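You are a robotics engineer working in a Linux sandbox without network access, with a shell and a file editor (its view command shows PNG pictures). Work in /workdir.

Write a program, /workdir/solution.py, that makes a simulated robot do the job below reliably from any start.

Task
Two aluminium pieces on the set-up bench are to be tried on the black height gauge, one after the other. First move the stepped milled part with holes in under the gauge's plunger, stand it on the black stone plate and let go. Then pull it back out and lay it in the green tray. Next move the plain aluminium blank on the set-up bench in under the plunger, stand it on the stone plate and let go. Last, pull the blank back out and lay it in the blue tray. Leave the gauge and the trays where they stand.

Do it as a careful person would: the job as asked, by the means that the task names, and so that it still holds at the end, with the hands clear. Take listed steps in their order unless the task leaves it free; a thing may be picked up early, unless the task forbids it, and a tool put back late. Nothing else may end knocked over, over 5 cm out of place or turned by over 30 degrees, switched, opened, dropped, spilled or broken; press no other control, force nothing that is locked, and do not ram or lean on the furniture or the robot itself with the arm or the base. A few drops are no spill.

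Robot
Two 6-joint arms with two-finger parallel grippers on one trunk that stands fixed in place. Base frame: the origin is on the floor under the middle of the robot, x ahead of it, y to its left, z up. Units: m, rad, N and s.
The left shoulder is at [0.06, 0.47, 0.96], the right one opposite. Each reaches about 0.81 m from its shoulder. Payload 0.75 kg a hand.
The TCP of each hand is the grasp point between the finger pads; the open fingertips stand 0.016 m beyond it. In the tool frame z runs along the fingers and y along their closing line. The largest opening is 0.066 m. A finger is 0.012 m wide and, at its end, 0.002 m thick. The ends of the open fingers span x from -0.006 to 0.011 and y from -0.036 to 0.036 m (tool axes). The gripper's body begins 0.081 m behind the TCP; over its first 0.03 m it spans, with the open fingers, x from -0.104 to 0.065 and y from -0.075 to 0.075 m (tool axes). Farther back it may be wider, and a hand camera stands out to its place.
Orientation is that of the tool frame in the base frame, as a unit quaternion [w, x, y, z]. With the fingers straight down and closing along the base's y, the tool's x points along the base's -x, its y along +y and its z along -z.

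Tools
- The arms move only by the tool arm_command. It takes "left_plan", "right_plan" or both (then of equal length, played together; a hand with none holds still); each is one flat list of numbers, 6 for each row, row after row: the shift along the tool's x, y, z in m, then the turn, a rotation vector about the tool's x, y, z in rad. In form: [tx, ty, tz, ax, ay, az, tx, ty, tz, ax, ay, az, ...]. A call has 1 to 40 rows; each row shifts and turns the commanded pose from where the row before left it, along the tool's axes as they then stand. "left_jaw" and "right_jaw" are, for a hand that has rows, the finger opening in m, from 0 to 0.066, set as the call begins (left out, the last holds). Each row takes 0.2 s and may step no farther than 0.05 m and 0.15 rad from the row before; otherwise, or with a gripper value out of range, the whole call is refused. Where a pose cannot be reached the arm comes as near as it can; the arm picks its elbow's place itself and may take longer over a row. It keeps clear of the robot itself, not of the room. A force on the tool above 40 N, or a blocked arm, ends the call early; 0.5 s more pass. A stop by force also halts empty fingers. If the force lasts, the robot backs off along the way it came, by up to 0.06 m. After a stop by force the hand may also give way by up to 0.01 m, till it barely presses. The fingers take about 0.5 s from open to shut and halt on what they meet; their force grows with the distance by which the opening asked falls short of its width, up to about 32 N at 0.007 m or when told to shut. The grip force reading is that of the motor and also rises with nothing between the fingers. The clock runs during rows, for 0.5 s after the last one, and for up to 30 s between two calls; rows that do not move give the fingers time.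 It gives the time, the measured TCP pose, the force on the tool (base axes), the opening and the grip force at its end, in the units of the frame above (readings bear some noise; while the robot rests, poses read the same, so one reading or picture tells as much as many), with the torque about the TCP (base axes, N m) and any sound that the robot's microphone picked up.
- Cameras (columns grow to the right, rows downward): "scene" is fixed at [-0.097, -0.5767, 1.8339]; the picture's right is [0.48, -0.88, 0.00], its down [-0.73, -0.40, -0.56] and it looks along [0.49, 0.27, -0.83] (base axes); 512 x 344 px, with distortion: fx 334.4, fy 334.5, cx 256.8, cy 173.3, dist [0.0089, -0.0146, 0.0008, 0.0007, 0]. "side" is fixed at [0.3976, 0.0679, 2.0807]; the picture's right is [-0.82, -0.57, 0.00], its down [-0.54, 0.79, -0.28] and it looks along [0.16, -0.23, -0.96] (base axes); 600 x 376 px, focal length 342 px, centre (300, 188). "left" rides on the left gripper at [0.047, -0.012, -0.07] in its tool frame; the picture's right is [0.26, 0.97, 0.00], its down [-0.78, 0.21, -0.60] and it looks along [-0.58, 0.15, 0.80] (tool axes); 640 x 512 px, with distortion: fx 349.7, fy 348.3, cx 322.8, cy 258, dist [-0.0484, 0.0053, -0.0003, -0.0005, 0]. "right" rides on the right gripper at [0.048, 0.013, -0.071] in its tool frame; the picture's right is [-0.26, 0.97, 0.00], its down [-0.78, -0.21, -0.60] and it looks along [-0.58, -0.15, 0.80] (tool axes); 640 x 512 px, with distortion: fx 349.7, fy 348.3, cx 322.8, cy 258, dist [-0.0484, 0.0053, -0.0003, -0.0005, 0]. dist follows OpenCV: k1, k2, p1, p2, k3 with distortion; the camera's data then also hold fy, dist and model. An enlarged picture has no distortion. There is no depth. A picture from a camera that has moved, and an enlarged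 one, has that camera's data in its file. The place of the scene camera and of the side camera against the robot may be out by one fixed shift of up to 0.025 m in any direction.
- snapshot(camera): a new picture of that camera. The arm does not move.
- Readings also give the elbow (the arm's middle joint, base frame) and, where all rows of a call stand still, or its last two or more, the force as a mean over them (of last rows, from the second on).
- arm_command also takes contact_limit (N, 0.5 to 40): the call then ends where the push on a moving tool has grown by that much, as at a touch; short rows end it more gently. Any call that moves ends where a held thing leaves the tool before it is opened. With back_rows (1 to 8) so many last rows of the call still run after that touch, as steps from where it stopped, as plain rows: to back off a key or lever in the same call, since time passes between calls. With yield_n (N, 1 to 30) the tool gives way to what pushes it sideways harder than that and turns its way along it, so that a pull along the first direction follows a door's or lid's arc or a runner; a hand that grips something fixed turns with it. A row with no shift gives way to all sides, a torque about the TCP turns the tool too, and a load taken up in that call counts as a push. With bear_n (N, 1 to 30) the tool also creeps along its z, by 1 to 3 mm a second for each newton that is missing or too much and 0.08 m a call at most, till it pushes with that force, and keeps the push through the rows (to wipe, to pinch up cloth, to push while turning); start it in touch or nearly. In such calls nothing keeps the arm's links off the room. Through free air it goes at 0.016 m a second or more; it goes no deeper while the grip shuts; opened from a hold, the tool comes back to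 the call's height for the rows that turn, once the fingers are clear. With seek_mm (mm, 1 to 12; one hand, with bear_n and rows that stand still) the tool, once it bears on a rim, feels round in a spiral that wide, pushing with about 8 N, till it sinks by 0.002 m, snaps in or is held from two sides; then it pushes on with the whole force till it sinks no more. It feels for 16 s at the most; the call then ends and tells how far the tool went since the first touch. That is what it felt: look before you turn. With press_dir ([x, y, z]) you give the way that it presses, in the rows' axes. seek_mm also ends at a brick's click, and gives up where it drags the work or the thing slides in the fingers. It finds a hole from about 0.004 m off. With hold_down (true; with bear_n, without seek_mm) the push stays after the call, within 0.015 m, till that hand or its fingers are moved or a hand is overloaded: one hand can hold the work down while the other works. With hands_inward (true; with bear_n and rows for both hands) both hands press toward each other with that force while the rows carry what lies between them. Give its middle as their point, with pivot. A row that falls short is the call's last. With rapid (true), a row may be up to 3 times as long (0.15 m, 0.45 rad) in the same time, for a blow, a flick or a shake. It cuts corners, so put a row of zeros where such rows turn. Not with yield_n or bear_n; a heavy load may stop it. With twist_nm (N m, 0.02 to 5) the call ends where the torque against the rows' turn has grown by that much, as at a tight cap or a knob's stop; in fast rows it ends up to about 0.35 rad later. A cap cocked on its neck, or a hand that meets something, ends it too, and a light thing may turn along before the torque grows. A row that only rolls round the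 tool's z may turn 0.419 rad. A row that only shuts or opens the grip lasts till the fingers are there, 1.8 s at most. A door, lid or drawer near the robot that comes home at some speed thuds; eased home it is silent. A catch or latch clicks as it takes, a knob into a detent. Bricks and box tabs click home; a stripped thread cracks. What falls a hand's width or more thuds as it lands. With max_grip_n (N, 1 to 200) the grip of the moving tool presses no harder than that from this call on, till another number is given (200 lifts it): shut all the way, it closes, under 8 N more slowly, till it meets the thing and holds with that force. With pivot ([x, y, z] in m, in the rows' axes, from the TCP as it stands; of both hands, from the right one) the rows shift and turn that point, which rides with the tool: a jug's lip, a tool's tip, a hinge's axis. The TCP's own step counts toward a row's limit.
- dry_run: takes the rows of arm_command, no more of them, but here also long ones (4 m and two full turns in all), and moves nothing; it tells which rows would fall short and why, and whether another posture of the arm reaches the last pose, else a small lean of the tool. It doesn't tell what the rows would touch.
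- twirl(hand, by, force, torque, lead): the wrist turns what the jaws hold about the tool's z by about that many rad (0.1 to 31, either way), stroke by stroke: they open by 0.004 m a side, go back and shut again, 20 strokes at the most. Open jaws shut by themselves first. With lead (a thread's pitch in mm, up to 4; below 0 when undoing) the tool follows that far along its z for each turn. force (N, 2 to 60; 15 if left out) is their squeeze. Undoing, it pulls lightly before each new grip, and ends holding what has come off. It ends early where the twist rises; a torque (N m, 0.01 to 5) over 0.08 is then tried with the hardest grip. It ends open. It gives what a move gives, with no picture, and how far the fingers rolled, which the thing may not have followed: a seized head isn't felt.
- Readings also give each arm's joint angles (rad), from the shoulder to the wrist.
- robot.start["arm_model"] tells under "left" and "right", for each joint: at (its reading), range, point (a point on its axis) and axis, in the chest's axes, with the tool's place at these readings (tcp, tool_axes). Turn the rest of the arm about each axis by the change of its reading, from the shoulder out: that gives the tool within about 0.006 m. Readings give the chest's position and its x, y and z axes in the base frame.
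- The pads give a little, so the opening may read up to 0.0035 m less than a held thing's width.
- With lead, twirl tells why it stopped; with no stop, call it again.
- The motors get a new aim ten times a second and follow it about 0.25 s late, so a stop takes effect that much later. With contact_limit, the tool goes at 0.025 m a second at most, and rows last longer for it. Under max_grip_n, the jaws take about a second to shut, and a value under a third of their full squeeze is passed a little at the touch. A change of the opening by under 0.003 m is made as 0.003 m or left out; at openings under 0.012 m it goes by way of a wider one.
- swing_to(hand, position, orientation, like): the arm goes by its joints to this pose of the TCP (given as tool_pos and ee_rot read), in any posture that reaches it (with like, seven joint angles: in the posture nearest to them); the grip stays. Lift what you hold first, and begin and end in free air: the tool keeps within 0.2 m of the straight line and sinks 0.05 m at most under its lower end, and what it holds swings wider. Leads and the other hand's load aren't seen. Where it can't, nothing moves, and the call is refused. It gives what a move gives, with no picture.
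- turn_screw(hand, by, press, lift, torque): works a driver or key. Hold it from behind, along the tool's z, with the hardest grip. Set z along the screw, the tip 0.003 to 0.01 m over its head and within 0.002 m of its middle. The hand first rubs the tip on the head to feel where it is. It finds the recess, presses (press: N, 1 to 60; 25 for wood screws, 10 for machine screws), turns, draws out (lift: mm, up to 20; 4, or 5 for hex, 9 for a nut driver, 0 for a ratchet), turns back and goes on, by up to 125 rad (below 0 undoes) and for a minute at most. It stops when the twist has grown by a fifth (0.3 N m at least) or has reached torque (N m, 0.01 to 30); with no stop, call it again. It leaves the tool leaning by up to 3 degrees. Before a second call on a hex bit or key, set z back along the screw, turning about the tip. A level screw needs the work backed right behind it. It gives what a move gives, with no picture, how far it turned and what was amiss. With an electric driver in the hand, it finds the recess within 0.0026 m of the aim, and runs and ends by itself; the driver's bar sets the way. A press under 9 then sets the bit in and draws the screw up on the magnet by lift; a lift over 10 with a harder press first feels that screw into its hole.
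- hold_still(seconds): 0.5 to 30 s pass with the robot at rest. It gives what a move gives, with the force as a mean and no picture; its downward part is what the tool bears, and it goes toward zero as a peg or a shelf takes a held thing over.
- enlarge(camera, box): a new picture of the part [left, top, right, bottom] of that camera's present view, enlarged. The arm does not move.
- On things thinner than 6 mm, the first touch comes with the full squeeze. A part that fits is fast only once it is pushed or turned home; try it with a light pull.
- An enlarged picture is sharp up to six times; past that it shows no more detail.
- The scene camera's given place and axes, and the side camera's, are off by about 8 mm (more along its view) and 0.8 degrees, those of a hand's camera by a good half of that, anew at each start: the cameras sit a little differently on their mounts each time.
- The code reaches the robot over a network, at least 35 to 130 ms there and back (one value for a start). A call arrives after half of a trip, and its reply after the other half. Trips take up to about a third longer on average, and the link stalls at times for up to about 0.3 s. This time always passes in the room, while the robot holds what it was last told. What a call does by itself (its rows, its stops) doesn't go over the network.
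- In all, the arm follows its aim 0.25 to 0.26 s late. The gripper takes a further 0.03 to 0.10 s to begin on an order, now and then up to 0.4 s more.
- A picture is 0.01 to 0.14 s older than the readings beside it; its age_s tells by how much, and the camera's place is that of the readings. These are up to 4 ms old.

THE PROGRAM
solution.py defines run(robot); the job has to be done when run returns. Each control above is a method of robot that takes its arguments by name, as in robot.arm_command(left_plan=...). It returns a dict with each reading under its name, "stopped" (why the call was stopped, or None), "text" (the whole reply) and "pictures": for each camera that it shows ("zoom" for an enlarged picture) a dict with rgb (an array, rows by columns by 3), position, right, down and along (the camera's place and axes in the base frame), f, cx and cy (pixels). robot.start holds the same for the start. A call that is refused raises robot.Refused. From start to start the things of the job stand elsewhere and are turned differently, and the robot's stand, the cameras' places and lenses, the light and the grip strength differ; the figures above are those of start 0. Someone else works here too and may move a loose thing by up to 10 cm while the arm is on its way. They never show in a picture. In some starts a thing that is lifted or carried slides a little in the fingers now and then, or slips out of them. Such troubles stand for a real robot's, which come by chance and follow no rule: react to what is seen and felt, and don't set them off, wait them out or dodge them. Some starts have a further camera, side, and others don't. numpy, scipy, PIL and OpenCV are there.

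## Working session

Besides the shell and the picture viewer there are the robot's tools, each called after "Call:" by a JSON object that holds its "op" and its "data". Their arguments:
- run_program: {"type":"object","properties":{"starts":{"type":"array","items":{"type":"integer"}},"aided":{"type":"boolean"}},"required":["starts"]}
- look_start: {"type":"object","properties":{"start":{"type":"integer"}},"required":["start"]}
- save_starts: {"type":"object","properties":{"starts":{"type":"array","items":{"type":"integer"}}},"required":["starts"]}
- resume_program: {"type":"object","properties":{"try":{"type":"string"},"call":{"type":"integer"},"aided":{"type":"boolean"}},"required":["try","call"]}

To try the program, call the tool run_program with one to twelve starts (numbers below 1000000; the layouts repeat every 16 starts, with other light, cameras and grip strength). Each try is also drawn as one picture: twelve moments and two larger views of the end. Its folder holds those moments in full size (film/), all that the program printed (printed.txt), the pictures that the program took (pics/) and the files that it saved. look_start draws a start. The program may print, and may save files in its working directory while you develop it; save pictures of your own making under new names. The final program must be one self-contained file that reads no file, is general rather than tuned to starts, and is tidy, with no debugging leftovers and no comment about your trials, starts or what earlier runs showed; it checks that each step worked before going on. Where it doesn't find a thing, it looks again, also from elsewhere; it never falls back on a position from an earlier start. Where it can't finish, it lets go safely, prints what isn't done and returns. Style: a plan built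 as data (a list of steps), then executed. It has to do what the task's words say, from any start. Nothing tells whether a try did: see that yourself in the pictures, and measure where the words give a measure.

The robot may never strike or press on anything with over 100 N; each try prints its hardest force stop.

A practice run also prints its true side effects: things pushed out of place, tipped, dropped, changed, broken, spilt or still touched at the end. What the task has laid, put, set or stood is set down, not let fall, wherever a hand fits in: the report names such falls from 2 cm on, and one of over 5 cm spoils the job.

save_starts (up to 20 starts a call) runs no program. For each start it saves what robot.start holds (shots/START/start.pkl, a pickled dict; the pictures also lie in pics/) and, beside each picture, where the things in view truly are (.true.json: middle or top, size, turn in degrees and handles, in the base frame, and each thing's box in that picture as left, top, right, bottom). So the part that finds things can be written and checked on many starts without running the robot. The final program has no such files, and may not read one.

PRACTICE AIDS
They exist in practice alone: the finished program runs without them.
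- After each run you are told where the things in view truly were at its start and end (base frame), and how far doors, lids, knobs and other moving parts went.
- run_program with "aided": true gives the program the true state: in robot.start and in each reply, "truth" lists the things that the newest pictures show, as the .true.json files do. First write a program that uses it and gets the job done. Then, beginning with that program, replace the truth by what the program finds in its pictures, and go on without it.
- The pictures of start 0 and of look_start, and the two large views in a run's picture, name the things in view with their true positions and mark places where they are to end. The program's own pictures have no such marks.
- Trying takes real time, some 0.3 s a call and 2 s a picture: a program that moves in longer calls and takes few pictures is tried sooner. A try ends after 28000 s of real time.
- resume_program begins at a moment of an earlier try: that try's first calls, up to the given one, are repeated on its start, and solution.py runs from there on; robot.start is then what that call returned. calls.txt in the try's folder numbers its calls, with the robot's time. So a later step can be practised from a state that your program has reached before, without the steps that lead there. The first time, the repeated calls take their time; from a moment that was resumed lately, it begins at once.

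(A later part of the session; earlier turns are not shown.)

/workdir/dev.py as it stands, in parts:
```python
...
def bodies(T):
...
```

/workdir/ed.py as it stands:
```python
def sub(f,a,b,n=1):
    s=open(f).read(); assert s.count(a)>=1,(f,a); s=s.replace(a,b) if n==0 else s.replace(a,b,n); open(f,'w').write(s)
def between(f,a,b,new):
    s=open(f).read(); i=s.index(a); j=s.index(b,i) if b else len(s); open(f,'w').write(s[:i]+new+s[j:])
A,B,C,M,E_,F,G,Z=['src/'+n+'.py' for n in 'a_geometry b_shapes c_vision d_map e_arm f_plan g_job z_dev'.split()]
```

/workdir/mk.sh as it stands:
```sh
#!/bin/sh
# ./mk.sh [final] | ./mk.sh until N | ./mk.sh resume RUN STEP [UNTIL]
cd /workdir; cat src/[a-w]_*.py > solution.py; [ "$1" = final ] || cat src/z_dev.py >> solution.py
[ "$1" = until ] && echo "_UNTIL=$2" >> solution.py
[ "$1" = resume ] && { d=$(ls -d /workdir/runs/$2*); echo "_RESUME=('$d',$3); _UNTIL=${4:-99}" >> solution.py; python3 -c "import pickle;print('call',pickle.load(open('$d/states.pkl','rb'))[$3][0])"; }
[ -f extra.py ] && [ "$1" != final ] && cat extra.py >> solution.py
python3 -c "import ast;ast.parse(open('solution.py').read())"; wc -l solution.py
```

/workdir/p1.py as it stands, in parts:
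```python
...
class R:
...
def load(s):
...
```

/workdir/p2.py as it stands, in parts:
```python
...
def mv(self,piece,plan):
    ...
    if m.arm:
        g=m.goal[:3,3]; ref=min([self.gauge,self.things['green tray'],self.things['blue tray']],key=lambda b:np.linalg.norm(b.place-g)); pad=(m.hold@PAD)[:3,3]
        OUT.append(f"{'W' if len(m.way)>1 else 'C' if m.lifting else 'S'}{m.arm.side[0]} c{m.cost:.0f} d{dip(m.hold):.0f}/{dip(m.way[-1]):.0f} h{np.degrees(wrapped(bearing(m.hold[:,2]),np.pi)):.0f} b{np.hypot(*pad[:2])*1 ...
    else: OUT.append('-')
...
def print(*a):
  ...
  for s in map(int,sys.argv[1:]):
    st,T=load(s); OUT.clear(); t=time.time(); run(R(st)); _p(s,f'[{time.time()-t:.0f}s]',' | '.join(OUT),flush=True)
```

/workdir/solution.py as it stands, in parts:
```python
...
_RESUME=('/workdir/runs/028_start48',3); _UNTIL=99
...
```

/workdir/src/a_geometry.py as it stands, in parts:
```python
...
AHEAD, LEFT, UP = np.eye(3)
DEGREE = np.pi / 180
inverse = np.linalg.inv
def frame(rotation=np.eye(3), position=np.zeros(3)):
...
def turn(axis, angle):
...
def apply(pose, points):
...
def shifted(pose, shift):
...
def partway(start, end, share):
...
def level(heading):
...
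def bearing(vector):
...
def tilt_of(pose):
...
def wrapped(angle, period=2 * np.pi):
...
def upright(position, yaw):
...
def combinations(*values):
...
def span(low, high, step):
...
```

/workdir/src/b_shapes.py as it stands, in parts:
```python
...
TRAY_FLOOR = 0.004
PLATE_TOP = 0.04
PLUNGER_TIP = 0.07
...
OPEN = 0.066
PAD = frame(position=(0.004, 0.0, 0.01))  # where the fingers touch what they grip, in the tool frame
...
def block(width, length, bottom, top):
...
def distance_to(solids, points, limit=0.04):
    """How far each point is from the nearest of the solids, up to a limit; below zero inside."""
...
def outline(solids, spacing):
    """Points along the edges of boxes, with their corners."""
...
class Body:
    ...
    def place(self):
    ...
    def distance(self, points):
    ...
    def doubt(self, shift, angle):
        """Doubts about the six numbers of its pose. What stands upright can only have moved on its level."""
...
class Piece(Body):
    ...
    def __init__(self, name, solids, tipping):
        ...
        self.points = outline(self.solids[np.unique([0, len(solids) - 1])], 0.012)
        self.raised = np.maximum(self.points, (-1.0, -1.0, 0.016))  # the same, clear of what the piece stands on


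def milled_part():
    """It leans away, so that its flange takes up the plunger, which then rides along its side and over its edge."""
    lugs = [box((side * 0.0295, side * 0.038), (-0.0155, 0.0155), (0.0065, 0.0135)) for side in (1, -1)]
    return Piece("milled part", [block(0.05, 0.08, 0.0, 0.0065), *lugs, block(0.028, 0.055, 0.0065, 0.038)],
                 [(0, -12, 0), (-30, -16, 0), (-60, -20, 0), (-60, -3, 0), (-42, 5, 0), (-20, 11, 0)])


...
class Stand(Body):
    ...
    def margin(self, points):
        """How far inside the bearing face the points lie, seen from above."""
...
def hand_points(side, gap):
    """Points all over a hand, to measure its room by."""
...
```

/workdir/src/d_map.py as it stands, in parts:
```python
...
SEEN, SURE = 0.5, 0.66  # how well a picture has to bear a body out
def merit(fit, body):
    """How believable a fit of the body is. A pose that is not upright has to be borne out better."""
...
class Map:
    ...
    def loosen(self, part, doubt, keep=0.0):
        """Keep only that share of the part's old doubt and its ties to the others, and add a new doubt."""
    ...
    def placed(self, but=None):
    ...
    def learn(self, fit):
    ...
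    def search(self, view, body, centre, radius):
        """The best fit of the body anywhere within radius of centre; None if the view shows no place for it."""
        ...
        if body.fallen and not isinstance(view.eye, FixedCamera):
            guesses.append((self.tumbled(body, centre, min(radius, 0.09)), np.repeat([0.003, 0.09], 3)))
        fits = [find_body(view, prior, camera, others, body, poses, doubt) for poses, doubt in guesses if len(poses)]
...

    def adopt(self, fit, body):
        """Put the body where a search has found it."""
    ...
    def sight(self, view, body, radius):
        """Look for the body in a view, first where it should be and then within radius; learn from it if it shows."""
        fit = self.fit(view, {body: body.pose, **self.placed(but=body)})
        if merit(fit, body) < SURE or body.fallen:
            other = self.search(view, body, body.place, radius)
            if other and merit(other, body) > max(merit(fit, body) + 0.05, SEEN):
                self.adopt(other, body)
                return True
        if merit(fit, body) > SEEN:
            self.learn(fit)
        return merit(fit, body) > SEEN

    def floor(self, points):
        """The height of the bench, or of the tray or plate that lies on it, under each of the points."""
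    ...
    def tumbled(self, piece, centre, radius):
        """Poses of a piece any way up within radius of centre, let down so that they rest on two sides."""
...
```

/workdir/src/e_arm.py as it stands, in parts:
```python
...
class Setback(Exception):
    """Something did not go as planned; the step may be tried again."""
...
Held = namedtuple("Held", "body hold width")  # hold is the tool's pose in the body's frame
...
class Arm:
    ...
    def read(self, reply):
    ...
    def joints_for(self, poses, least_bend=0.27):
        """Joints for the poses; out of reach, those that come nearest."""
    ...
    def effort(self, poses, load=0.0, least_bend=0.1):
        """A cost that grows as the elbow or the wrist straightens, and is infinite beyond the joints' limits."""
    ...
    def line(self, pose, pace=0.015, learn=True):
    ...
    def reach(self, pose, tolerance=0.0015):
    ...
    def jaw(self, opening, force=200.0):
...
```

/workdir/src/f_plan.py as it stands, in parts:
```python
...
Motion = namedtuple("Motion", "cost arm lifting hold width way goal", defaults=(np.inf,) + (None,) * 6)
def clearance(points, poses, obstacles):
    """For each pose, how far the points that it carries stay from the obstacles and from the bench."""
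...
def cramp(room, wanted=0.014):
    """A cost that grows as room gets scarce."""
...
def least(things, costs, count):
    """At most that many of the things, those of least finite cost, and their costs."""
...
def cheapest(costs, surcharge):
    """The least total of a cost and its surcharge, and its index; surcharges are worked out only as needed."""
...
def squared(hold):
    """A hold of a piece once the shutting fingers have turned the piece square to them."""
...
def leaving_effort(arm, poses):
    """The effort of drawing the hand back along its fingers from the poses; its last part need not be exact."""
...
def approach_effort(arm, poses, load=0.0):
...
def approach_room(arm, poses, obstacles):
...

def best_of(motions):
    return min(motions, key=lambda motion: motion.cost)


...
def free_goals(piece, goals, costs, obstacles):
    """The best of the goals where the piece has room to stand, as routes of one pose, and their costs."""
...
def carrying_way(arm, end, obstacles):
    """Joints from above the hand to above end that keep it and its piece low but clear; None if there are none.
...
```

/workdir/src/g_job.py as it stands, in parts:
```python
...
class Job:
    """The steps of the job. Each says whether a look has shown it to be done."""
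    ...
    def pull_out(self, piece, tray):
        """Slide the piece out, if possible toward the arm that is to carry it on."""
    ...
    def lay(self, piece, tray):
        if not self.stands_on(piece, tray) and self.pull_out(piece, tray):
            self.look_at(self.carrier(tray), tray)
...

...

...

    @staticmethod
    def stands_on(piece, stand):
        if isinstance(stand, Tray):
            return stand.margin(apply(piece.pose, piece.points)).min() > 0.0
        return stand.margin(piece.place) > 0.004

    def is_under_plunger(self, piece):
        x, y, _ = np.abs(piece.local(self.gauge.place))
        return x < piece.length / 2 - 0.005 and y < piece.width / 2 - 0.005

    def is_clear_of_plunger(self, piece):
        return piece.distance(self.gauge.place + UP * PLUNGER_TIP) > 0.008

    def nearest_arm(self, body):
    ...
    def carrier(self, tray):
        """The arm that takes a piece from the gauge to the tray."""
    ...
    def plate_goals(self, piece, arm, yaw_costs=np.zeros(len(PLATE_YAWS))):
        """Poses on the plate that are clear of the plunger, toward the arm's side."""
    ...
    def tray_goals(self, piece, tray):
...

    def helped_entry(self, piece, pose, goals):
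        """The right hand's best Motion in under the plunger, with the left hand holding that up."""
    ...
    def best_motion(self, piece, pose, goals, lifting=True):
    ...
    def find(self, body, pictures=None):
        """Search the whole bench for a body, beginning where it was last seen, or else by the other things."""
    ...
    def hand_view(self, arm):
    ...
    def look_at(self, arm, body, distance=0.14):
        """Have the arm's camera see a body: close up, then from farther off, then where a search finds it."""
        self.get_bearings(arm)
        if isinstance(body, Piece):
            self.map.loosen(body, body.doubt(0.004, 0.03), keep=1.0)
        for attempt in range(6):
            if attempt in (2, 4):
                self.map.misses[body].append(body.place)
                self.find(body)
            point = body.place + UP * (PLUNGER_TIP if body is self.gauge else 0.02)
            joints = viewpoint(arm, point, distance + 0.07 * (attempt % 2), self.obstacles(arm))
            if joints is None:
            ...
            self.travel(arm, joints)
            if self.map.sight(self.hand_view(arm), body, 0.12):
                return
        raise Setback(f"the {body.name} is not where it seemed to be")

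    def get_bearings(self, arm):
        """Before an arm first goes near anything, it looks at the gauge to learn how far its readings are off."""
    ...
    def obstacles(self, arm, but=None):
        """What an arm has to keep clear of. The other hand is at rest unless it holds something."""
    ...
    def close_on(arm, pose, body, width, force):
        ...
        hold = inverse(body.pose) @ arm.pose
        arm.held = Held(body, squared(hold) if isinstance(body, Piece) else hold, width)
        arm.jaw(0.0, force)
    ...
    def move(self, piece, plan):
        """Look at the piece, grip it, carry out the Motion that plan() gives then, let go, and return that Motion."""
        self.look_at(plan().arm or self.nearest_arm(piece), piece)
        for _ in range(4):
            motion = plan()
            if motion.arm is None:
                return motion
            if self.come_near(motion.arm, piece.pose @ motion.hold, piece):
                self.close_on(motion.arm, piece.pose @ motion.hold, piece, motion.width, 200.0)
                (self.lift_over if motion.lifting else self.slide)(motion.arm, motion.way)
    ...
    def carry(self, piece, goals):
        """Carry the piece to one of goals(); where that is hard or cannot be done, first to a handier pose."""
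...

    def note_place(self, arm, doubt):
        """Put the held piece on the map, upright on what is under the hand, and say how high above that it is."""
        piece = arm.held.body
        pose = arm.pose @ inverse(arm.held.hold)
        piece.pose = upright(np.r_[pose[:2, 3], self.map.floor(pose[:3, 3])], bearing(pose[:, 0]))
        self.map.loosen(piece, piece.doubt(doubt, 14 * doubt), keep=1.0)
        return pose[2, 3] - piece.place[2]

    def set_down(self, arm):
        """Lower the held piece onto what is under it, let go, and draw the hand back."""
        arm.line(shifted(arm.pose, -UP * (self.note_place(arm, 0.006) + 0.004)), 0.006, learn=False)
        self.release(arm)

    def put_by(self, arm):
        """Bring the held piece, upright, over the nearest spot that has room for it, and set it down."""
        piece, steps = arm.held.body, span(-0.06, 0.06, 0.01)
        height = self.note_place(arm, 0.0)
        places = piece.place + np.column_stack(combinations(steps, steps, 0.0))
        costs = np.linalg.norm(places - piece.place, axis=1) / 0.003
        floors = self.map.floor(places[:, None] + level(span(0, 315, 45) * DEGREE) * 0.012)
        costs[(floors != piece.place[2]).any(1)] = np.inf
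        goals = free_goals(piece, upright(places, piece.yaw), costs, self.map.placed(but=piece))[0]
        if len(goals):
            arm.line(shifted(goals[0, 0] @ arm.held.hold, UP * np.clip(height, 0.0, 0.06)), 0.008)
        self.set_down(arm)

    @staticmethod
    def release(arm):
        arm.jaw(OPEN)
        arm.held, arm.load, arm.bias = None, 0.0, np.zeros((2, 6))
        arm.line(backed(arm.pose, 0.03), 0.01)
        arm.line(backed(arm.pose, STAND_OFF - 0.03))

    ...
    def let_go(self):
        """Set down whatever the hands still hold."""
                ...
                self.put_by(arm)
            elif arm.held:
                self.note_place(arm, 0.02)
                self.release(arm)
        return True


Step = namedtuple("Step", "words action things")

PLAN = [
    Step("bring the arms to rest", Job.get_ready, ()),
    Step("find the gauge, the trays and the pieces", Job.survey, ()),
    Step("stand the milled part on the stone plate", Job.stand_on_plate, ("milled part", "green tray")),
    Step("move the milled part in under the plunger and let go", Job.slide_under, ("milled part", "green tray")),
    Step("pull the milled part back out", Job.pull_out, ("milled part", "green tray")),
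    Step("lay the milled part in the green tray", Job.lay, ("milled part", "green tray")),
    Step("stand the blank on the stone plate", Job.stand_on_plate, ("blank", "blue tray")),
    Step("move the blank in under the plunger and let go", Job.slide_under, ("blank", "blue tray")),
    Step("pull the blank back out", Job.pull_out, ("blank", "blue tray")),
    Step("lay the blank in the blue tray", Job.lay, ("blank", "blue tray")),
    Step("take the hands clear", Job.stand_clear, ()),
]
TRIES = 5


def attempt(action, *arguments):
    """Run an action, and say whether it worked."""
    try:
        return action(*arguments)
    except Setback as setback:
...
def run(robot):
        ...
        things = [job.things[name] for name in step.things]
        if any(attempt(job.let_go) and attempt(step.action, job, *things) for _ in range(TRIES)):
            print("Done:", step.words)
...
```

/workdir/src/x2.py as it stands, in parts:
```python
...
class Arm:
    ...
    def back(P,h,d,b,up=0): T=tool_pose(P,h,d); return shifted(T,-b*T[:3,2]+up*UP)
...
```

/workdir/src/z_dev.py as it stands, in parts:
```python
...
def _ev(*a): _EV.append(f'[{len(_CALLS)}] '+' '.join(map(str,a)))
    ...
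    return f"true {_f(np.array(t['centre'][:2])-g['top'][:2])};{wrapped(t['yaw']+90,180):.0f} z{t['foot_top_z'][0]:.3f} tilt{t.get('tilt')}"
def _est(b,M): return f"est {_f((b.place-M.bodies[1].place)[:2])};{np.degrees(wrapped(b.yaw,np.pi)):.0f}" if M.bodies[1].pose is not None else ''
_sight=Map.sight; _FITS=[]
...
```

```bash
cd /workdir && rm extra.py && python3 - <<'EOF'
from ed import *
sub(B,"[(0, -12, 0), (-30, -16, 0), (-60, -20, 0), (-60, -3, 0), (-42, 5, 0), (-20, 11, 0)])","[(0, -12, 0), (-30, -16, 0), (-60, -18, 7), (-60, -3, 7), (-45, 3, 7), (-24, 11, 7)])")
sub(B,'''        self.raised = np.maximum(self.points, (-1.0, -1.0, 0.016))  # the same, clear of what the piece stands on
''','''        self.raised = np.maximum(self.points, (-1.0, -1.0, 0.016))  # the same, clear of what the piece stands on

    def lean(self, pose):
        """How far the piece is from standing, at that pose. A plain block stands either way up."""
        return np.abs(wrapped(tilt_of(pose), np.pi)) if len(self.solids) == 1 else tilt_of(pose)
''')
sub(M,'''        if merit(fit, body) < SURE or body.fallen:
            other = self.search(view, body, body.place, radius)
            if other and merit(other, body) > max(merit(fit, body) + 0.05, SEEN):
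                self.adopt(other, body)
                return True
        if merit(fit, body) > SEEN:
            self.learn(fit)
        return merit(fit, body) > SEEN
''','''        other = self.search(view, body, body.place, radius) if merit(fit, body) < SURE or body.fallen else None
        if other and merit(other, body) > max(merit(fit, body) + 0.05, SEEN):
            self.adopt(other, body)
        elif merit(fit, body) > SEEN:
            self.learn(fit)
        else:
            return False
        body.fallen = body.tilt > 0.001
        return True
''')
sub(M,"self.tumbled(body, centre, min(radius, 0.09))","self.tumbled(body, centre, min(radius, 0.1))")
sub(F,'''def best_of(motions):''','''def loose_holds(arm, piece, obstacles):
    """The arm's best holds of a fallen piece, across any two of its faces and from any side; their costs and widths."""
    grips, costs, widths = [], [], []
    for solid in np.unique([piece.solids[0], block(piece.width, piece.length, 0.0, piece.height)], axis=0):
        for axis in np.flatnonzero((solid[3:6] > 0.01) & (2 * solid[3:6] < OPEN - 0.009)):
            steps, room = span(-0.015, 0.015, 0.005), np.maximum(solid[3:6] - 0.007, 0.0) * (np.arange(3) != axis)
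            pads = np.column_stack(combinations(steps, steps, steps)) + piece.middle
            pads = np.unique(np.clip(pads, solid[:3] - room, solid[:3] + room), axis=0)
            square = np.roll(np.eye(3), axis - 1, axis=0)
            attitudes = np.array([square, square @ turn(UP, np.pi)])[:, None] @ turn(LEFT, span(0, 350, 10) * DEGREE)
            grips.append((frame(attitudes, pads[:, None, None]) @ inverse(PAD)).reshape(-1, 4, 4))
            levers = np.linalg.norm(np.delete(pads - piece.middle, axis, axis=1), axis=1)
            costs.append(np.repeat((levers * piece.mass / 0.0025) ** 2, 72))
            widths.append(np.full(72 * len(pads), 2 * solid[3 + axis]))
    grips, costs, widths = map(np.concatenate, (grips, costs, widths))
    poses = piece.pose @ grips
    costs += approach_effort(arm, poses, piece.mass) + np.where(poses[:, 2, 2] < -0.2, 0.0, np.inf)
    order, costs = least(np.arange(len(grips)), costs, 900)
    for width in np.unique(widths):
        alike = widths[order] == width
        fingers = apply(grips[order[alike]], hand_points(arm.side, width + 0.008))
        costs[alike] += cramp(distance_to(piece.solids, fingers).min(1), 0.0)
    order, costs = least(order, costs + cramp(approach_room(arm, poses[order], obstacles)), 120)
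    return grips[order], costs, widths[order]


def plan_righting(arm, piece, goals, goal_costs, obstacles):
    """The arm's best Motion to lift a fallen piece and turn it to one of the goals."""
    grips, grip_costs, widths = loose_holds(arm, piece, obstacles)
    ends = goals[:, None] @ grips
    rolling = np.abs(arm.joints_for(ends) - arm.joints_for(piece.pose @ grips))[..., 3::2].max(-1)
    costs = goal_costs[:, None] + grip_costs + arm.effort(ends, piece.mass) + (rolling / 1.5) ** 2
    costs[ends[..., 2, 2] > -0.3] = np.inf
    ends = ends.reshape(-1, 4, 4)

    def surcharge(batch):
        start, end = piece.pose @ grips[batch % len(grips)], ends[batch]
        passing = [arm.effort(shifted(partway(start, end, share), UP * 0.04)) for share in span(0.1, 0.9, 0.1)]
        return np.max(passing, axis=0) + leaving_effort(arm, end) + cramp(approach_room(arm, end, obstacles))

    cost, best = cheapest(costs.ravel(), surcharge)
    if np.isinf(cost):
        return Motion()
    goal, grip = divmod(best, len(grips))
    return Motion(cost, arm, True, grips[grip], widths[grip], ends[best, None], goals[goal])


def best_of(motions):''')
sub(G,'''    def helped_entry(self''','''    def righting_goals(self, piece):
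        """Poses in the nearest tray, tipped on an edge: best those from which the piece comes to stand."""
        trays = [thing for thing in self.map.bodies if isinstance(thing, Tray)]
        tray = min(trays, key=lambda tray: np.linalg.norm(tray.place - piece.place))
        angles = np.outer((1, -1), (0, 15, 30, 42, 90, 105, 138, 150, 165, 180)).ravel() * DEGREE
        attitudes = frame(np.vstack([turn(AHEAD, angles), turn(LEFT, angles)])) @ frame(position=-piece.middle)
        attitudes = shifted(attitudes, -np.outer(apply(attitudes, piece.points)[..., 2].min(1), UP))
        x, y, yaws = combinations((-0.045, 0.0, 0.045), (-0.04, 0.04), span(0, 165, 15) * DEGREE)
        spots = tray.pose @ upright(np.c_[x, y, np.full(len(x), TRAY_FLOOR)], yaws)
        goals = (spots[:, None] @ attitudes).reshape(-1, 4, 4)
        goals = np.concatenate([goals, goals @ upright(np.zeros(3), np.pi)])
        leans = piece.lean(goals) / DEGREE
        others = [body for body in self.map.placed(but=piece) if body is not tray]
        costs = np.where(leans < 45, (leans / 20) ** 2, 40 + leans / 5)
        return goals, costs + cramp(clearance(piece.points, shifted(goals, UP * 0.03), others), 0.03)

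    def helped_entry(self''')
sub(G,'''        return stand.margin(piece.place) > 0.004

    def is_under''','''        return stand.margin(piece.place) > 0.004

    def is_under''')
sub(G,'''        if isinstance(stand, Tray):
            return stand.margin(apply(piece.pose, piece.points)).min() > 0.0
        return stand.margin(piece.place) > 0.004
''','''        if isinstance(stand, Tray):
            return not piece.fallen and stand.margin(apply(piece.pose, piece.points)).min() > 0.0
        return not piece.fallen and stand.margin(piece.place) > 0.004
''')
sub(G,"return x < piece.length / 2 - 0.005 and y < piece.width / 2 - 0.005","return not piece.fallen and x < piece.length / 2 - 0.005 and y < piece.width / 2 - 0.005")
sub(G,"return piece.distance(self.gauge.place + UP * PLUNGER_TIP) > 0.008","return not piece.fallen and piece.distance(self.gauge.place + UP * PLUNGER_TIP) > 0.008")
sub(G,"if not self.stands_on(piece, tray) and self.pull_out(piece, tray):","if self.pull_out(piece, tray):")
sub(G,'''            if attempt in (2, 4):
                self.map.misses[body].append(body.place)
                self.find(body)
''','''            if attempt in (2, 4):
                self.map.misses[body].append(body.place)
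                body.fallen |= attempt == 4 and isinstance(body, Piece)
                self.find(body)
''')
sub(G,'''        arm.held = Held(body, squared(hold) if isinstance(body, Piece) else hold, width)''','''        arm.held = Held(body, squared(hold) if isinstance(body, Piece) and not body.fallen else hold, width)''')
sub(G,'''        """Look at the piece, grip it, carry out the Motion that plan() gives then, let go, and return that Motion."""
        self.look_at(plan().arm or self.nearest_arm(piece), piece)
        for _ in range(4):
            motion = plan()
''','''        """Look at the piece, grip it, carry out the Motion that plan() gives then, let go, and return that Motion."""
        fallen = piece.fallen
        self.look_at(plan().arm or self.nearest_arm(piece), piece)
        for _ in range(4):
            if piece.fallen and not fallen:
                raise Setback(f"the {piece.name} has fallen over")
            motion = plan()
''')
between(G,'    def note_place(','    @staticmethod\n    def release','''    def note_place(self, arm, doubt):
        """Put the held piece on the map, upright on what is under it, and say how high above that it is."""
        piece = arm.held.body
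        pose = arm.pose @ inverse(arm.held.hold)
        middle, points = apply(pose, piece.middle), apply(pose, piece.points)
        piece.pose = upright(np.r_[middle[:2], self.map.floor(middle)], bearing(pose[:, 1]) - np.pi / 2)
        piece.fallen = piece.lean(pose) > 20 * DEGREE
        self.map.loosen(piece, piece.doubt(doubt, 14 * doubt), keep=1.0)
        return (points[:, 2].min() if piece.fallen else middle[2] - piece.middle[2]) - piece.place[2]

    def set_down(self, arm):
        """Lower the held piece onto what is under it, let go, and draw the hand back."""
        arm.line(shifted(arm.pose, -UP * (self.note_place(arm, 0.006) + 0.004)), 0.006, learn=False)
        self.release(arm)

    def put_by(self, arm):
        """Bring the held piece over the nearest level spot that has room for it, and set it down."""
        piece, steps = arm.held.body, span(-0.08, 0.08, 0.01)
        height = max(self.note_place(arm, 0.0), 0.0) + piece.place[2]
        places = piece.place + np.column_stack(combinations(steps, steps, 0.0))
        costs = np.linalg.norm(places - piece.place, axis=1) / 0.003
        floors = self.map.floor(places[:, None] + level(span(0, 315, 45) * DEGREE) * 0.012)
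        places[:, 2] = floors[:, 0]
        costs[(np.ptp(floors, axis=1) > 0) | (places[:, 2] > height)] = np.inf
        goals = free_goals(piece, upright(places, piece.yaw), costs, self.map.placed(but=piece))[0]
        if len(goals):
            shift = (goals[0, 0, :3, 3] - piece.place) * (1, 1, 0)
            arm.line(shifted(arm.pose if piece.fallen else piece.pose @ arm.held.hold,
                             shift + UP * (height - piece.place[2]) * (not piece.fallen)), 0.008)
        self.set_down(arm)

''')
sub(G,'''            elif arm.held:
                self.note_place(arm, 0.02)
                self.release(arm)
        return True
''','''            elif arm.held:
                self.note_place(arm, 0.02)
                arm.held.body.fallen = True
                self.release(arm)
        return True

    def set_right(self, piece):
        """Look where a fallen piece has come to rest; unless it stands, turn it upright, if need be in stages."""
        def plan():
            if piece.tilt < 0.001:
                return Motion()
            goals = self.righting_goals(piece)
            return best_of(plan_righting(arm, piece, *goals, self.obstacles(arm, piece)) for arm in self.arms)

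        for _ in range(5):
            if self.move(piece, plan).arm is None and piece.fallen:
                raise Setback(f"there is no way to grip the fallen {piece.name}")
            if not piece.fallen:
                return
            
    def recover(self):
        """Put in order what a setback has left behind."""
        self.let_go()
        for piece in self.map.bodies:
            if piece.fallen:
                self.set_right(piece)
        return not any(piece.fallen for piece in self.map.bodies)
''')
sub(G,"if any(attempt(job.let_go) and attempt(step.action","if any(attempt(job.recover) and attempt(step.action")
EOF
./mk.sh; cat p1.py | head -30
```

```text
1853 solution.py
exec(open('dev.py').read())
class R:
    def __init__(s,st): s.start=st
def load(s):
    st=pickle.load(open(f'shots/{s}/start.pkl','rb')); T={}
    for f in sorted(glob.glob(f'shots/{s}/pics/*.true.json')): T=truth_poses(json.load(open(f))['things'],T)
    return st,T
```

```bash
cd /workdir && python3 - <<'EOF'
from ed import *
sub(G,"return not piece.fallen and ","return ",0)
sub(G,'''        fallen = piece.fallen
        self.look_at(plan().arm''','''        self.look_at(plan().arm''')
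sub(G,'''            if piece.fallen and not fallen:
                raise Setback(f"the {piece.name} has fallen over")
''','')
sub(G,'''        self.get_bearings(arm)
        if isinstance(body, Piece):
            self.map.loosen(body, body.doubt(0.004''','''        self.get_bearings(arm)
        was_fallen = body.fallen
        if isinstance(body, Piece):
            self.map.loosen(body, body.doubt(0.004''')
sub(G,'''            if self.map.sight(self.hand_view(arm), body, 0.12):
                return
''','''            if self.map.sight(self.hand_view(arm), body, 0.12):
                if body.fallen and not was_fallen:
                    raise Setback(f"the {body.name} has fallen over")
                return
''')
between(G,'    def note_place(','    @staticmethod\n    def release','''    def note_place(self, arm, doubt):
        """Put the held piece on the map, upright on what is under it, and say how high above that it is."""
        piece = arm.held.body
        pose = arm.pose @ inverse(arm.held.hold)
        middle = apply(pose, piece.middle)
        piece.pose = upright(np.r_[middle[:2], self.map.floor(middle)], bearing(pose[:, 0]))
        self.map.loosen(piece, piece.doubt(doubt, 14 * doubt), keep=1.0)
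        return (apply(pose, piece.points)[:, 2].min() if piece.fallen else pose[2, 3]) - piece.place[2]

    def set_down(self, arm):
        """Lower the held piece onto what is under it, let go, and draw the hand back."""
        arm.line(shifted(arm.pose, -UP * (self.note_place(arm, 0.006) + 0.004)), 0.006, learn=False)
        self.release(arm)

    def put_by(self, arm):
        """Bring the held piece, upright, over the nearest level spot that has room for it, and set it down."""
        piece, steps = arm.held.body, span(-0.08, 0.08, 0.01)
        height = max(self.note_place(arm, 0.0), 0.0) + piece.place[2]
        places = piece.place + np.column_stack(combinations(steps, steps, 0.0))
        costs = np.linalg.norm(places - piece.place, axis=1) / 0.003
        floors = self.map.floor(places[:, None] + level(span(0, 315, 45) * DEGREE) * 0.012)
        places[:, 2] = floors[:, 0]
        costs[(np.ptp(floors, axis=1) > 0) | (places[:, 2] > height)] = np.inf
        goals = free_goals(piece, upright(places, piece.yaw), costs, self.map.placed(but=piece))[0]
        if len(goals) and not piece.fallen:
            arm.line(shifted(goals[0, 0], UP * (height - goals[0, 0, 2, 3])) @ arm.held.hold, 0.008)
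        self.set_down(arm)

''')
between(G,'    def set_right(','\n\nStep = ','''    def set_right(self, piece):
        """Look where a fallen piece has come to rest; unless it stands, turn it upright, if need be in stages."""
        def plan():
            arms = self.arms if piece.tilt > 0.001 else []
            goals = self.righting_goals(piece) if arms else None
            return best_of(plan_righting(arm, piece, *goals, self.obstacles(arm, piece)) for arm in arms)

        for _ in range(5):
            if piece.fallen and self.move(piece, plan).arm is None and piece.fallen:
                raise Setback(f"there is no way to grip the fallen {piece.name}")
        return not piece.fallen

    def recover(self):
        """Put in order what a setback has left behind."""
        return self.let_go() and all(self.set_right(body) for body in self.map.bodies if body.fallen)
''')
sub(F,"return min(motions, key=lambda motion: motion.cost)","return min(motions, key=lambda motion: motion.cost, default=Motion())")
sub(G,'''        if self.pull_out(piece, tray):
            self.look_at(self.carrier(tray), tray)
            self.carry(piece, lambda: self.tray_goals(piece, tray))
        return self.stands_on(piece, tray)
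''','''        """Carry the piece to the tray; from where no one arm can do that, by way of the plate."""
        if not self.pull_out(piece, tray):
            return False
        self.look_at(self.carrier(tray), tray)
        direct = self.best_motion(piece, piece.pose, self.tray_goals(piece, tray))
        if direct.arm is None and not self.stands_on(piece, self.gauge):
            self.carry(piece, lambda: self.plate_goals(piece, self.carrier(tray)))
        self.carry(piece, lambda: self.tray_goals(piece, tray))
        return self.stands_on(piece, tray)
''')
EOF
./mk.sh; cat dev.py | head -40; cat vf.py
```

```text
1849 solution.py
import pickle,glob,time,json,sys
for f in sorted(glob.glob('src/[a-w]_*.py')): exec(compile(open(f).read(),f,'exec'))
np.set_printoptions(precision=1,suppress=True,linewidth=200)
D=np.radians
turn_z=lambda a: turn(UP,a)
def truth_poses(tr,T=None):
    T={} if T is None else T
    for t in tr or []:
        n=t['name']
        if n in('milled part','aluminium blank'): T[n.split()[-1] if n[0]=='a' else 'milled']=frame(turn_z(D(t['yaw']+90)),t['centre'][:2]+[t['foot_top_z'][0]])
        elif n=='gauge plate': T['gauge']=frame(turn_z(D(t['yaw']+90)),t['top'][:2]+[.85])
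        elif 'tray' in n and 'top' in t and n.split()[0] in('blue','green'): T[n.split()[0]]=frame(turn_z(D(t['yaw'])),t['top'][:2]+[.85])
    return T
def bodies(T):
    B=dict(milled=milled_part(),blank=blank(),gauge=Gauge(),blue=Tray('blue',2),green=Tray('green',1))
    for k in B: B[k].pose=T.get(k)
    return B
def overlay(view,camera,items,text='',k=1,flip=False,gamma=.7):
    im=(255*(np.clip(view.image[:,:,::-1],0,255)/255)**gamma).astype(np.uint8); im[view.free<.5]=im[view.free<.5]//2+np.uint8([0,0,50])
    im=cv2.resize(im,None,fx=k,fy=k,interpolation=cv2.INTER_CUBIC)
    for b in items:
        _,pts,px,n,l,d=shown_edges(view,camera,items,b)
        if len(px)==0: continue
        m,c=view.nearest_edges(px,n,2)
        for u,mm,cc in zip(px,m,c): cv2.circle(im,tuple(int(v*16) for v in (u+.5)*k-.5),20,(0,255,0) if abs(mm)<1.6 and cc>.2 else (0,0,255),-1,cv2.LINE_AA,4)
    if flip: im=im[::-1,::-1].copy()
    cv2.putText(im,text,(4,18),0,.6,(0,255,255),2); return im
def sheet(ims,cols,w=480,name='v/a.png'):
    h=int(w*max(i.shape[0]/i.shape[1] for i in ims)); out=[]
    for im in ims:
        k=w/im.shape[1]; im=cv2.resize(im,(w,min(h,int(im.shape[0]*k))),interpolation=cv2.INTER_AREA); o=np.zeros((h,w,3),np.uint8); o[:im.shape[0]]=im; out.append(o)
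    while len(out)%cols: out.append(out[0]*0)
    cv2.imwrite(name,np.vstack([np.hstack(out[i:i+cols]) for i in range(0,len(out),cols)]))
def entries(run):
    L=pickle.load(open(glob.glob(f'runs/{run}*')[0]+'/log.pkl','rb')); T=truth_poses(L[0][1]['truth'])
    for l in L:
        if l[0] in('hand','zoom'): T=truth_poses(l[-1],dict(T)); yield l,T
RUNS=sorted(r.split('/')[1] for r in glob.glob('runs/009*')+glob.glob('runs/01[01]*'))
# vf.py RUN call.. : search for a fallen piece in these hand views
src=open('vc.py').read(); exec(src[:src.index("if __name__")]); run=glob.glob(f'runs/{sys.argv[1]}*')[0]; ims=[]
st,calls=pickle.load(open(run+'/calls.pkl','rb')); _l=Map.learn; _t=Map.tumbled; Body.fallen=False; Piece.fallen=True
def learn(M,f): L.append(f); _l(M,f)
def tum(*a):
    t=time.time(); r=_t(*a); print(len(r),'guesses %.1fs'%(time.time()-t),end=' '); return r
Map.learn=learn; Map.tumbled=tum; relerr=lambda *a:(0,0)
for c in pickle.load(open(run+'/cases.pkl','rb')):
    if str(c['call']) in sys.argv[2:]:
        r=calls[c['call']-1][2]; c['pic']=r['pictures'][c['side']]; L=[]; o=test(c); name=c['body']; t=[t for t in r['truth'] if name in t['name'] and 'tray' not in t['name']]
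        if L:
            f=L[-1]; b=[b for b in f.placed if b.name==name][0]; g=[p for k,p in f.placed.items() if k.name=='gauge'][0]; P=f.placed[b]; G=next(t['top'] for x in [st]+[x[2] for x in calls] for t in x.get('truth',[]) if t['name']=='gauge plate')
            print(c['call'],'q%.2f t%.0f'%(o['q'],o['t']),'tilt %.0f'%np.degrees(tilt_of(P)),((apply(P,UP*b.height/2)-g[:3,3])*1e3).round(),'true',t and (t[0]['tilt'],((np.array(t[0]['centre'])-G+UP*.04)*1e3).round()))
            ims.append(overlay(mkview(c),f.camera,f.placed,str(c['call']),k=2,flip=True))
        else: print(c['call'],'FAIL')
if ims: sheet(ims,min(3,len(ims)),530)
```

```bash
cd /workdir && cat > p4.py <<'EOF'
# p4.py seed N layouts.. : righting plans for random fallen poses
exec(open('p1.py').read())
rng=np.random.default_rng(int(sys.argv[1]))
def settle(J,p,xy,R0):
    pts=outline(p.solids[np.unique([0,len(p.solids)-1])],.004)-p.middle
    def h(Rs):
        q=pts@np.swapaxes(Rs,1,2); return (J.map.floor(q+np.r_[xy,0])-q[...,2]).max(1)
    for s in [.12]*12+[.04]*10+[.01]*5:
        v=rng.normal(size=(30,3))*s*(1,1,.3); v[0]=0; Rs=Rotation.from_rotvec(v).as_matrix()@R0; z=h(Rs); R0=Rs[z.argmin()]
    return frame(R0,np.r_[xy,z.min()])@frame(position=-p.middle)
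def plan(J,p):
    goals=J.righting_goals(p); return best_of(plan_righting(a,p,*goals,J.obstacles(a,p)) for a in J.arms)
dip=lambda P: np.degrees(np.arcsin(-P[2,2])); stats=[]
for s in map(int,sys.argv[3:]):
    st,T=load(s); J=Job(R(st))
    for b in J.map.bodies: b.pose=T[b.name.split()[0]]; J.map.loosen(b,b.doubt(.1,.5))
    for k in range(int(sys.argv[2])):
        for b in J.map.bodies: b.pose=T[b.name.split()[0]]; b.fallen=False
        p=J.things['blank' if k%2 else 'milled part']
        if k%2: J.things['milled part'].pose=shifted(T['green'],UP*.004)
        while 1:
            xy=J.gauge.place[:2]+[rng.uniform(-.1,0),rng.uniform(-.15,.0) if k%2 else rng.uniform(-.15,.2)]
            P=settle(J,p,xy,Rotation.from_rotvec(rng.normal(size=3)*(.7,.7,0)).as_matrix()@turn(UP,rng.uniform(0,6.3)))
            if p.lean(P)>.1 and J.gauge.distance(apply(P,p.points)).min()>-.003: break
        p.pose=P; p.fallen=True; out=f'{s} {p.name[:5]} {((apply(P,p.middle)-J.gauge.place)*1e3).round()} lean {p.lean(P)/DEGREE:.0f}:'; t=time.time(); ok=0
        for i in range(3):
            m=plan(J,p)
            if not m.arm: out+=' NONE'; break
            a=m.arm; a.joints=a.joints_for(p.pose@m.hold); a.held=Held(p,m.hold,m.width); w=carrying_way(a,m.way[-1],J.obstacles(a,p)); a.held=None
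            out+=f' {a.side[0]} c{m.cost:.0f} w{m.width*1e3:.0f} d{dip(p.pose@m.hold):.0f}/{dip(m.way[-1]):.0f} ->{p.lean(m.goal)/DEGREE:.0f}'+(' NOWAY' if w is None else '')
            if w is None: break
            if p.lean(m.goal)<.8: ok=1; break
            p.pose=settle(J,p,apply(m.goal,p.middle)[:2],m.goal[:3,:3])
        stats.append(ok); print(out,f'[{time.time()-t:.0f}s]',flush=True)
print(np.mean(stats))
EOF
(timeout 550 python3 p4.py 1 6 0 2 4 > o1.txt 2>&1 &); timeout 550 python3 p4.py 2 6 5 7 8 > o2.txt 2>&1; sleep 10; cat o1.txt o2.txt
```

```text
0 mille [-49. 183.  29.] lean 22: l c1 w28 d29/35 ->15 [1s]
0 blank [ -19. -104.   46.] lean 89: r c8 w40 d30/35 ->42 [2s]
0 mille [-81.  57.  52.] lean 32: r c13 w28 d19/20 ->30 [1s]
0 blank [ -61. -103.   37.] lean 26: r c14 w40 d26/35 ->42 [0s]
0 mille [-96. 114.  22.] lean 105: r c19 w55 d55/19 ->15 [1s]
0 blank [ -41. -145.   32.] lean 13: r c0 w50 d57/70 ->0 [1s]
2 mille [-66. 165.  42.] lean 40: l c1 w28 d51/35 ->15 [1s]
2 blank [-80. -22.  58.] lean 24: r c1 w50 d16/40 ->0 [2s]
2 mille [-73. -97.  31.] lean 21: r c1 w55 d62/50 ->0 [1s]
2 blank [-61. -59.  48.] lean 29: r c2 w50 d61/75 ->15 [2s]
2 mille [ -9. 173.  34.] lean 112: l c5 w38 d61/28 ->30 [1s]
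2 blank [ -10. -100.   51.] lean 81: r c6 w40 d28/25 ->42 [1s]
4 mille [ -59. -136.   29.] lean 15: r c1 w55 d40/40 ->0 [1s]
4 blank [-36.  -3.  65.] lean 90: r c7 w40 d20/28 ->30 [1s]
4 mille [-38. 166.  36.] lean 105: l c5 w38 d65/28 ->30 [1s]
4 blank [ -52. -113.   39.] lean 21: r c1 w50 d29/50 ->0 [1s]
4 mille [-84.  65.  57.] lean 92: NONE [1s]
4 blank [ -19. -138.   29.] lean 90: r c9 w40 d50/31 ->42 [1s]
0.9444444444444444
5 mille [-74. -46.  52.] lean 141: r c9 w38 d31/41 ->42 [3s]
5 blank [-86. -55.  43.] lean 34: r c0 w50 d56/90 ->0 [1s]
5 mille [-73. 181.  42.] lean 109: l c3 w55 d51/35 ->15 [1s]
5 blank [-50. -60.  54.] lean 18: r c0 w50 d71/80 ->0 [2s]
5 mille [-27. -67.  60.] lean 112: r c8 w38 d23/31 ->42 [1s]
5 blank [  -1. -115.   39.] lean 20: r c0 w50 d55/70 ->0 [1s]
7 mille [-27. -68.  67.] lean 87: r c11 w38 d19/39 ->42 [1s]
7 blank [ -25. -107.   41.] lean 7: r c3 w50 d18/35 ->15 [1s]
7 mille [-33. -89.  61.] lean 108: r c60 w50 d31/20 ->90 r c9 w38 d37/25 ->42 [2s]
7 blank [-76. -58.  49.] lean 54: r c11 w40 d36/41 ->42 [2s]
7 mille [-95. -53.  28.] lean 79: r c3 w55 d41/45 ->15 [1s]
7 blank [-56. -39.  65.] lean 90: r c9 w40 d20/39 ->42 [1s]
8 mille [-90.  22.  41.] lean 63: r c3 w28 d25/60 ->0 [1s]
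8 blank [-87.  -2.  54.] lean 39: NONE [1s]
8 mille [-73.  64.  55.] lean 8: l c1 w55 d62/70 ->0 [1s]
8 blank [ -59. -121.   37.] lean 19: r c7 w50 d31/50 ->0 [1s]
8 mille [-90. 192.  24.] lean 25: l c1 w28 d63/80 ->0 NOWAY [1s]
8 blank [ -46. -122.   37.] lean 17: NONE [0s]
0.8333333333333334
```

```bash
cd /workdir && cat > drop.py <<'EOF'

def _exp(J,piece,tray):
    old=Job.set_down
    def drop(J,arm):
        arm.reach(shifted(arm.pose,UP*.01),.004); arm.jaw(OPEN); Job.set_down=old; raise Setback('DROPPED')
    for x,y,yaw in _DROPS:
        goals=J.gauge.pose@upright(np.array([x/1e3,y/1e3,PLATE_TOP]),(yaw+span(-20,20,10))*DEGREE); Job.set_down=drop
        attempt(J.move,piece,lambda:J.best_motion(piece,piece.pose,(goals[:,None],np.abs(span(-2,2,1))))); Job.set_down=old
        ok=any(attempt(J.recover) for _ in range(3)); _ev('RESULT',ok)
        if not ok: break
        if not any(attempt(J.recover) and attempt(J.carry,piece,lambda:J.plate_goals(piece,J.right)) is None for _ in range(3)): break
    raise SystemExit
PLAN[_RESUME[1]]=PLAN[_RESUME[1]]._replace(action=_exp)
EOF
python3 - <<'EOF'
from ed import *
sub(Z,'''def _est(b,M): return f"est {_f((b.place-M.bodies[1].place)[:2])};{np.degrees(wrapped(b.yaw,np.pi)):.0f}" if''','''def _est(b,M): return f"est {_f((apply(b.pose,UP*getattr(b,'height',0)/2)-M.bodies[1].place)[:2])};{np.degrees(wrapped(b.yaw,np.pi)):.0f}"+(f' TILT{b.tilt/DEGREE:.0f}' if b.tilt>.001 else '') if''')
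sub(Z,'''{np.degrees(wrapped(bearing(m.goal[:,0]),np.pi)):.0f})"''','''{np.degrees(wrapped(bearing(m.goal[:,0]),np.pi)):.0f})"+(f' w{m.width*1e3:.0f} to tilt {tilt_of(m.goal)/DEGREE:.0f}' if J.things['blank'].fallen or J.things['milled part'].fallen else '')''')
EOF
(cat drop.py; echo "_DROPS=[(-45,-72,0),(-82,-20,80),(-50,-80,45),(-84,-40,10),(-30,-74,10)]") > extra.py; ./mk.sh resume 028_start53 3
```

```text
call 39
1864 solution.py
```

Call:
{"op": "resume_program", "data": {"try": "028_start53", "call": 39, "aided": true}}

```text
start 53: the program ran to its end; ended at 659 s after 103 calls; force stops 0; side effects: part tipped; milled part was let fall 4 cm into its place; picture: runs/031_start53/film.png
truly, at the start (base frame, m): milled part middle [0.559, -0.3, 0.873], turned -180.0 degrees; gauge plate top [0.569, -0.025, 0.89], turned -90.0 degrees; green parts tray top [0.599, 0.262, 0.854], turned -88.0 degrees; aluminium blank middle [0.597, -0.447, 0.87], turned 35.0 degrees; blue blank tray top [0.589, -0.25, 0.854], turned -90.0 degrees; gauge plunger middle [0.569, -0.025, 1.081], slid to -0.0 (shut 0.0, open 0.07); gauge data button middle [0.569, -0.043, 1.044], slid to -0.0 (shut 0.0, open 0.002); height gauge middle [0.569, 0.01, 0.995], turned -90.0 degrees; blue blank tray middle [0.589, -0.25, 0.861], turned -90.0 degrees; green parts tray middle [0.599, 0.262, 0.861], turned -88.0 degrees
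truly, at the end (base frame, m): milled part middle [0.519, -0.117, 0.88], turned 89.0 degrees; gauge plate top [0.569, -0.025, 0.89], turned -90.0 degrees; green parts tray top [0.599, 0.262, 0.854], turned -88.0 degrees; aluminium blank middle [0.597, -0.447, 0.87], turned 35.0 degrees; blue blank tray top [0.589, -0.252, 0.854], turned -90.0 degrees; blue blank tray middle [0.589, -0.252, 0.861], turned -90.0 degrees; gauge data button middle [0.569, -0.043, 1.044], slid to -0.0 (shut 0.0, open 0.002); gauge plunger middle [0.569, -0.025, 1.081], slid to -0.0 (shut 0.0, open 0.07); height gauge middle [0.569, 0.01, 0.995], turned -90.0 degrees; green parts tray middle [0.599, 0.262, 0.861], turned -88.0 degrees
truly, parts that move: gauge plunger slides from 0 (shut) to 70 (open) mm: -0 at the start, -0 to -0 on the way, -0 at the end; gauge data button slides from 0 (shut) to 2 (open) mm: -0 at the start, -0 to -0 on the way, -0 at the end; bench vise right jaw slides from 0 (shut) to 6 (open) mm: 0 at the start, 0 to 0 on the way, 0 at the end; bench vise left jaw slides from 0 (shut) to 6 (open) mm: 0 at the start, 0 to 0 on the way, 0 at the end; bench vise lever turns from -35 (shut) to 35 (open) degrees: 35 at the start, 35 to 35 on the way, 35 at the end
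Setback: DROPPED
Setback: the milled part does not keep its place
Setback: the milled part does not keep its place
Setback: the milled part does not keep its place
```

```bash
cd /workdir && cat > evs.sh <<'EOF'
#!/bin/sh
grep -vE "settle|glance|jaw . 66" runs/$1*/ev.txt | awk '{k=$0; sub(/^\[[0-9]+\] */,"",k); if ($2=="PLAN") {p=$0; next} if ($2=="jaw") {print p}; print}' | sed -e 's/  */ /g' -e 's/jump [-0-9,]* //' -e 's/plunger.*//' | cut -c1-140
EOF
chmod +x evs.sh; ./evs.sh 031
```

```text
[41] see r milled q0.73 est -40,-34;84 true -39,-33;83 z0.890 tilt0 
[44] see r milled q0.64 est -41,-34;84 true -39,-33;83 z0.890 tilt0 
[41] PLAN milled Cr c3 d45/45 h0 b0 ga(-44,-72;0)
[51] jaw r 27 33.0
[60] Setback: DROPPED
[65] see r milled FAIL est -45,-71;-0 true -50,-92;-1 z0.850 tilt67 
[67] see r milled q0.61 est -62,-118;-85 TILT71 true -50,-92;-1 z0.850 tilt67 
[70] see r milled q0.61 est 5,-102;-37 TILT75 true -50,-92;-1 z0.850 tilt67 
[72] see r milled q0.67 est -20,-119;35 TILT66 true -50,-92;-1 z0.850 tilt67 
[75] see r milled q0.32 est -5,-93;-50 TILT104 true -50,-92;-1 z0.850 tilt67 
[77] see r milled q0.67 est -21,-116;30 TILT67 true -50,-92;-1 z0.850 tilt67 
[81] see r milled q0.73 est -48,-82;-1 TILT94 true -50,-92;-1 z0.850 tilt67 
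[83] see r milled q0.59 est -46,-107;-10 TILT77 true -50,-92;-1 z0.850 tilt67 
[87] see r milled FAIL est -46,-107;-10 TILT77 true -50,-92;-1 z0.850 tilt67 
[89] see r milled q0.60 est -69,-117;39 TILT66 true -50,-92;-1 z0.850 tilt67 
[89] Setback: the milled part does not keep its place
[91] see r milled FAIL est -69,-117;39 TILT66 true -50,-92;-1 z0.850 tilt67 
[93] see r milled q0.64 est -56,-133;-60 TILT61 true -50,-92;-1 z0.850 tilt67 
[97] see r milled q0.67 est -108,-184;-89 TILT95 true -50,-92;-1 z0.850 tilt67 
[100] see r milled FAIL est -108,-184;-89 TILT95 true -50,-92;-1 z0.850 tilt67 
[102] see r milled q0.74 est -150,-294;82 TILT127 true -50,-92;-1 z0.850 tilt67 
[105] see r milled q0.47 est -140,-243;-9 TILT133 true -50,-92;-1 z0.850 tilt67 
[107] see r milled q0.70 est -144,-223;-5 TILT131 true -50,-92;-1 z0.850 tilt67 
[110] see r milled q0.69 est -148,-262;-37 TILT133 true -50,-92;-1 z0.850 tilt67 
[112] see r milled q0.68 est -150,-264;-38 TILT131 true -50,-92;-1 z0.850 tilt67 
[116] see r milled q0.74 est -165,-211;18 TILT168 true -50,-92;-1 z0.850 tilt67 
[118] see r milled q0.60 est -163,-245;-15 TILT139 true -50,-92;-1 z0.850 tilt67 
[118] Setback: the milled part does not keep its place
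[120] see r milled q0.61 est -148,-266;-21 TILT132 true -50,-92;-1 z0.850 tilt67 
[123] see r milled q0.75 est -158,-245;-5 TILT165 true -50,-92;-1 z0.850 tilt67 
[125] see r milled q0.61 est -139,-198;4 TILT140 true -50,-92;-1 z0.850 tilt67 
[128] see r milled q0.81 est -141,-249;-20 TILT131 true -50,-92;-1 z0.850 tilt67 
[130] see r milled q0.64 est -140,-253;-22 TILT131 true -50,-92;-1 z0.850 tilt67 
[133] see r milled q0.48 est -129,-210;4 TILT130 true -50,-92;-1 z0.850 tilt67 
[135] see r milled FAIL est -129,-210;4 TILT130 true -50,-92;-1 z0.850 tilt67 
[137] see r milled q0.67 est -148,-181;-17 TILT129 true -50,-92;-1 z0.850 tilt67 
[140] see r milled q0.73 est -181,-173;89 TILT158 true -50,-92;-1 z0.850 tilt67 
[142] see r milled q0.56 est -166,-221;-29 TILT139 true -50,-92;-1 z0.850 tilt67 
[142] Setback: the milled part does not keep its place
[142] RESULT False
```

```bash
cd /workdir && cat pv.py; python3 pv.py 031 3 530 65 67 70 81 102 128
```

```text
# pv.py RUN cols width call... : raw pictures by call number
import cv2,sys,glob,pickle,numpy as np
st,calls=pickle.load(open(glob.glob(f'runs/{sys.argv[1]}*')[0]+'/calls.pkl','rb')); cols,w=int(sys.argv[2]),int(sys.argv[3]); ims=[]
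for a in sys.argv[4:]:
    for name,p in calls[int(a)-1][2]['pictures'].items():
        im=p['rgb'][:,:,::-1]
        if name in('left','right'): im=im[::-1,::-1]
        h=int(w*.8); k=min(w/im.shape[1],h/im.shape[0]); im=cv2.resize(im,None,fx=k,fy=k,interpolation=cv2.INTER_AREA if k<1 else cv2.INTER_CUBIC)
        o=np.zeros((h,w,3),np.uint8); o[:im.shape[0],:im.shape[1]]=im[:h,:w]; cv2.putText(o,a+' '+name,(4,16),0,.55,(0,255,255),1); ims.append(o)
while len(ims)%cols: ims.append(ims[0]*0)
cv2.imwrite('v/a.png',np.vstack([np.hstack(ims[i:i+cols]) for i in range(0,len(ims),cols)]))
```

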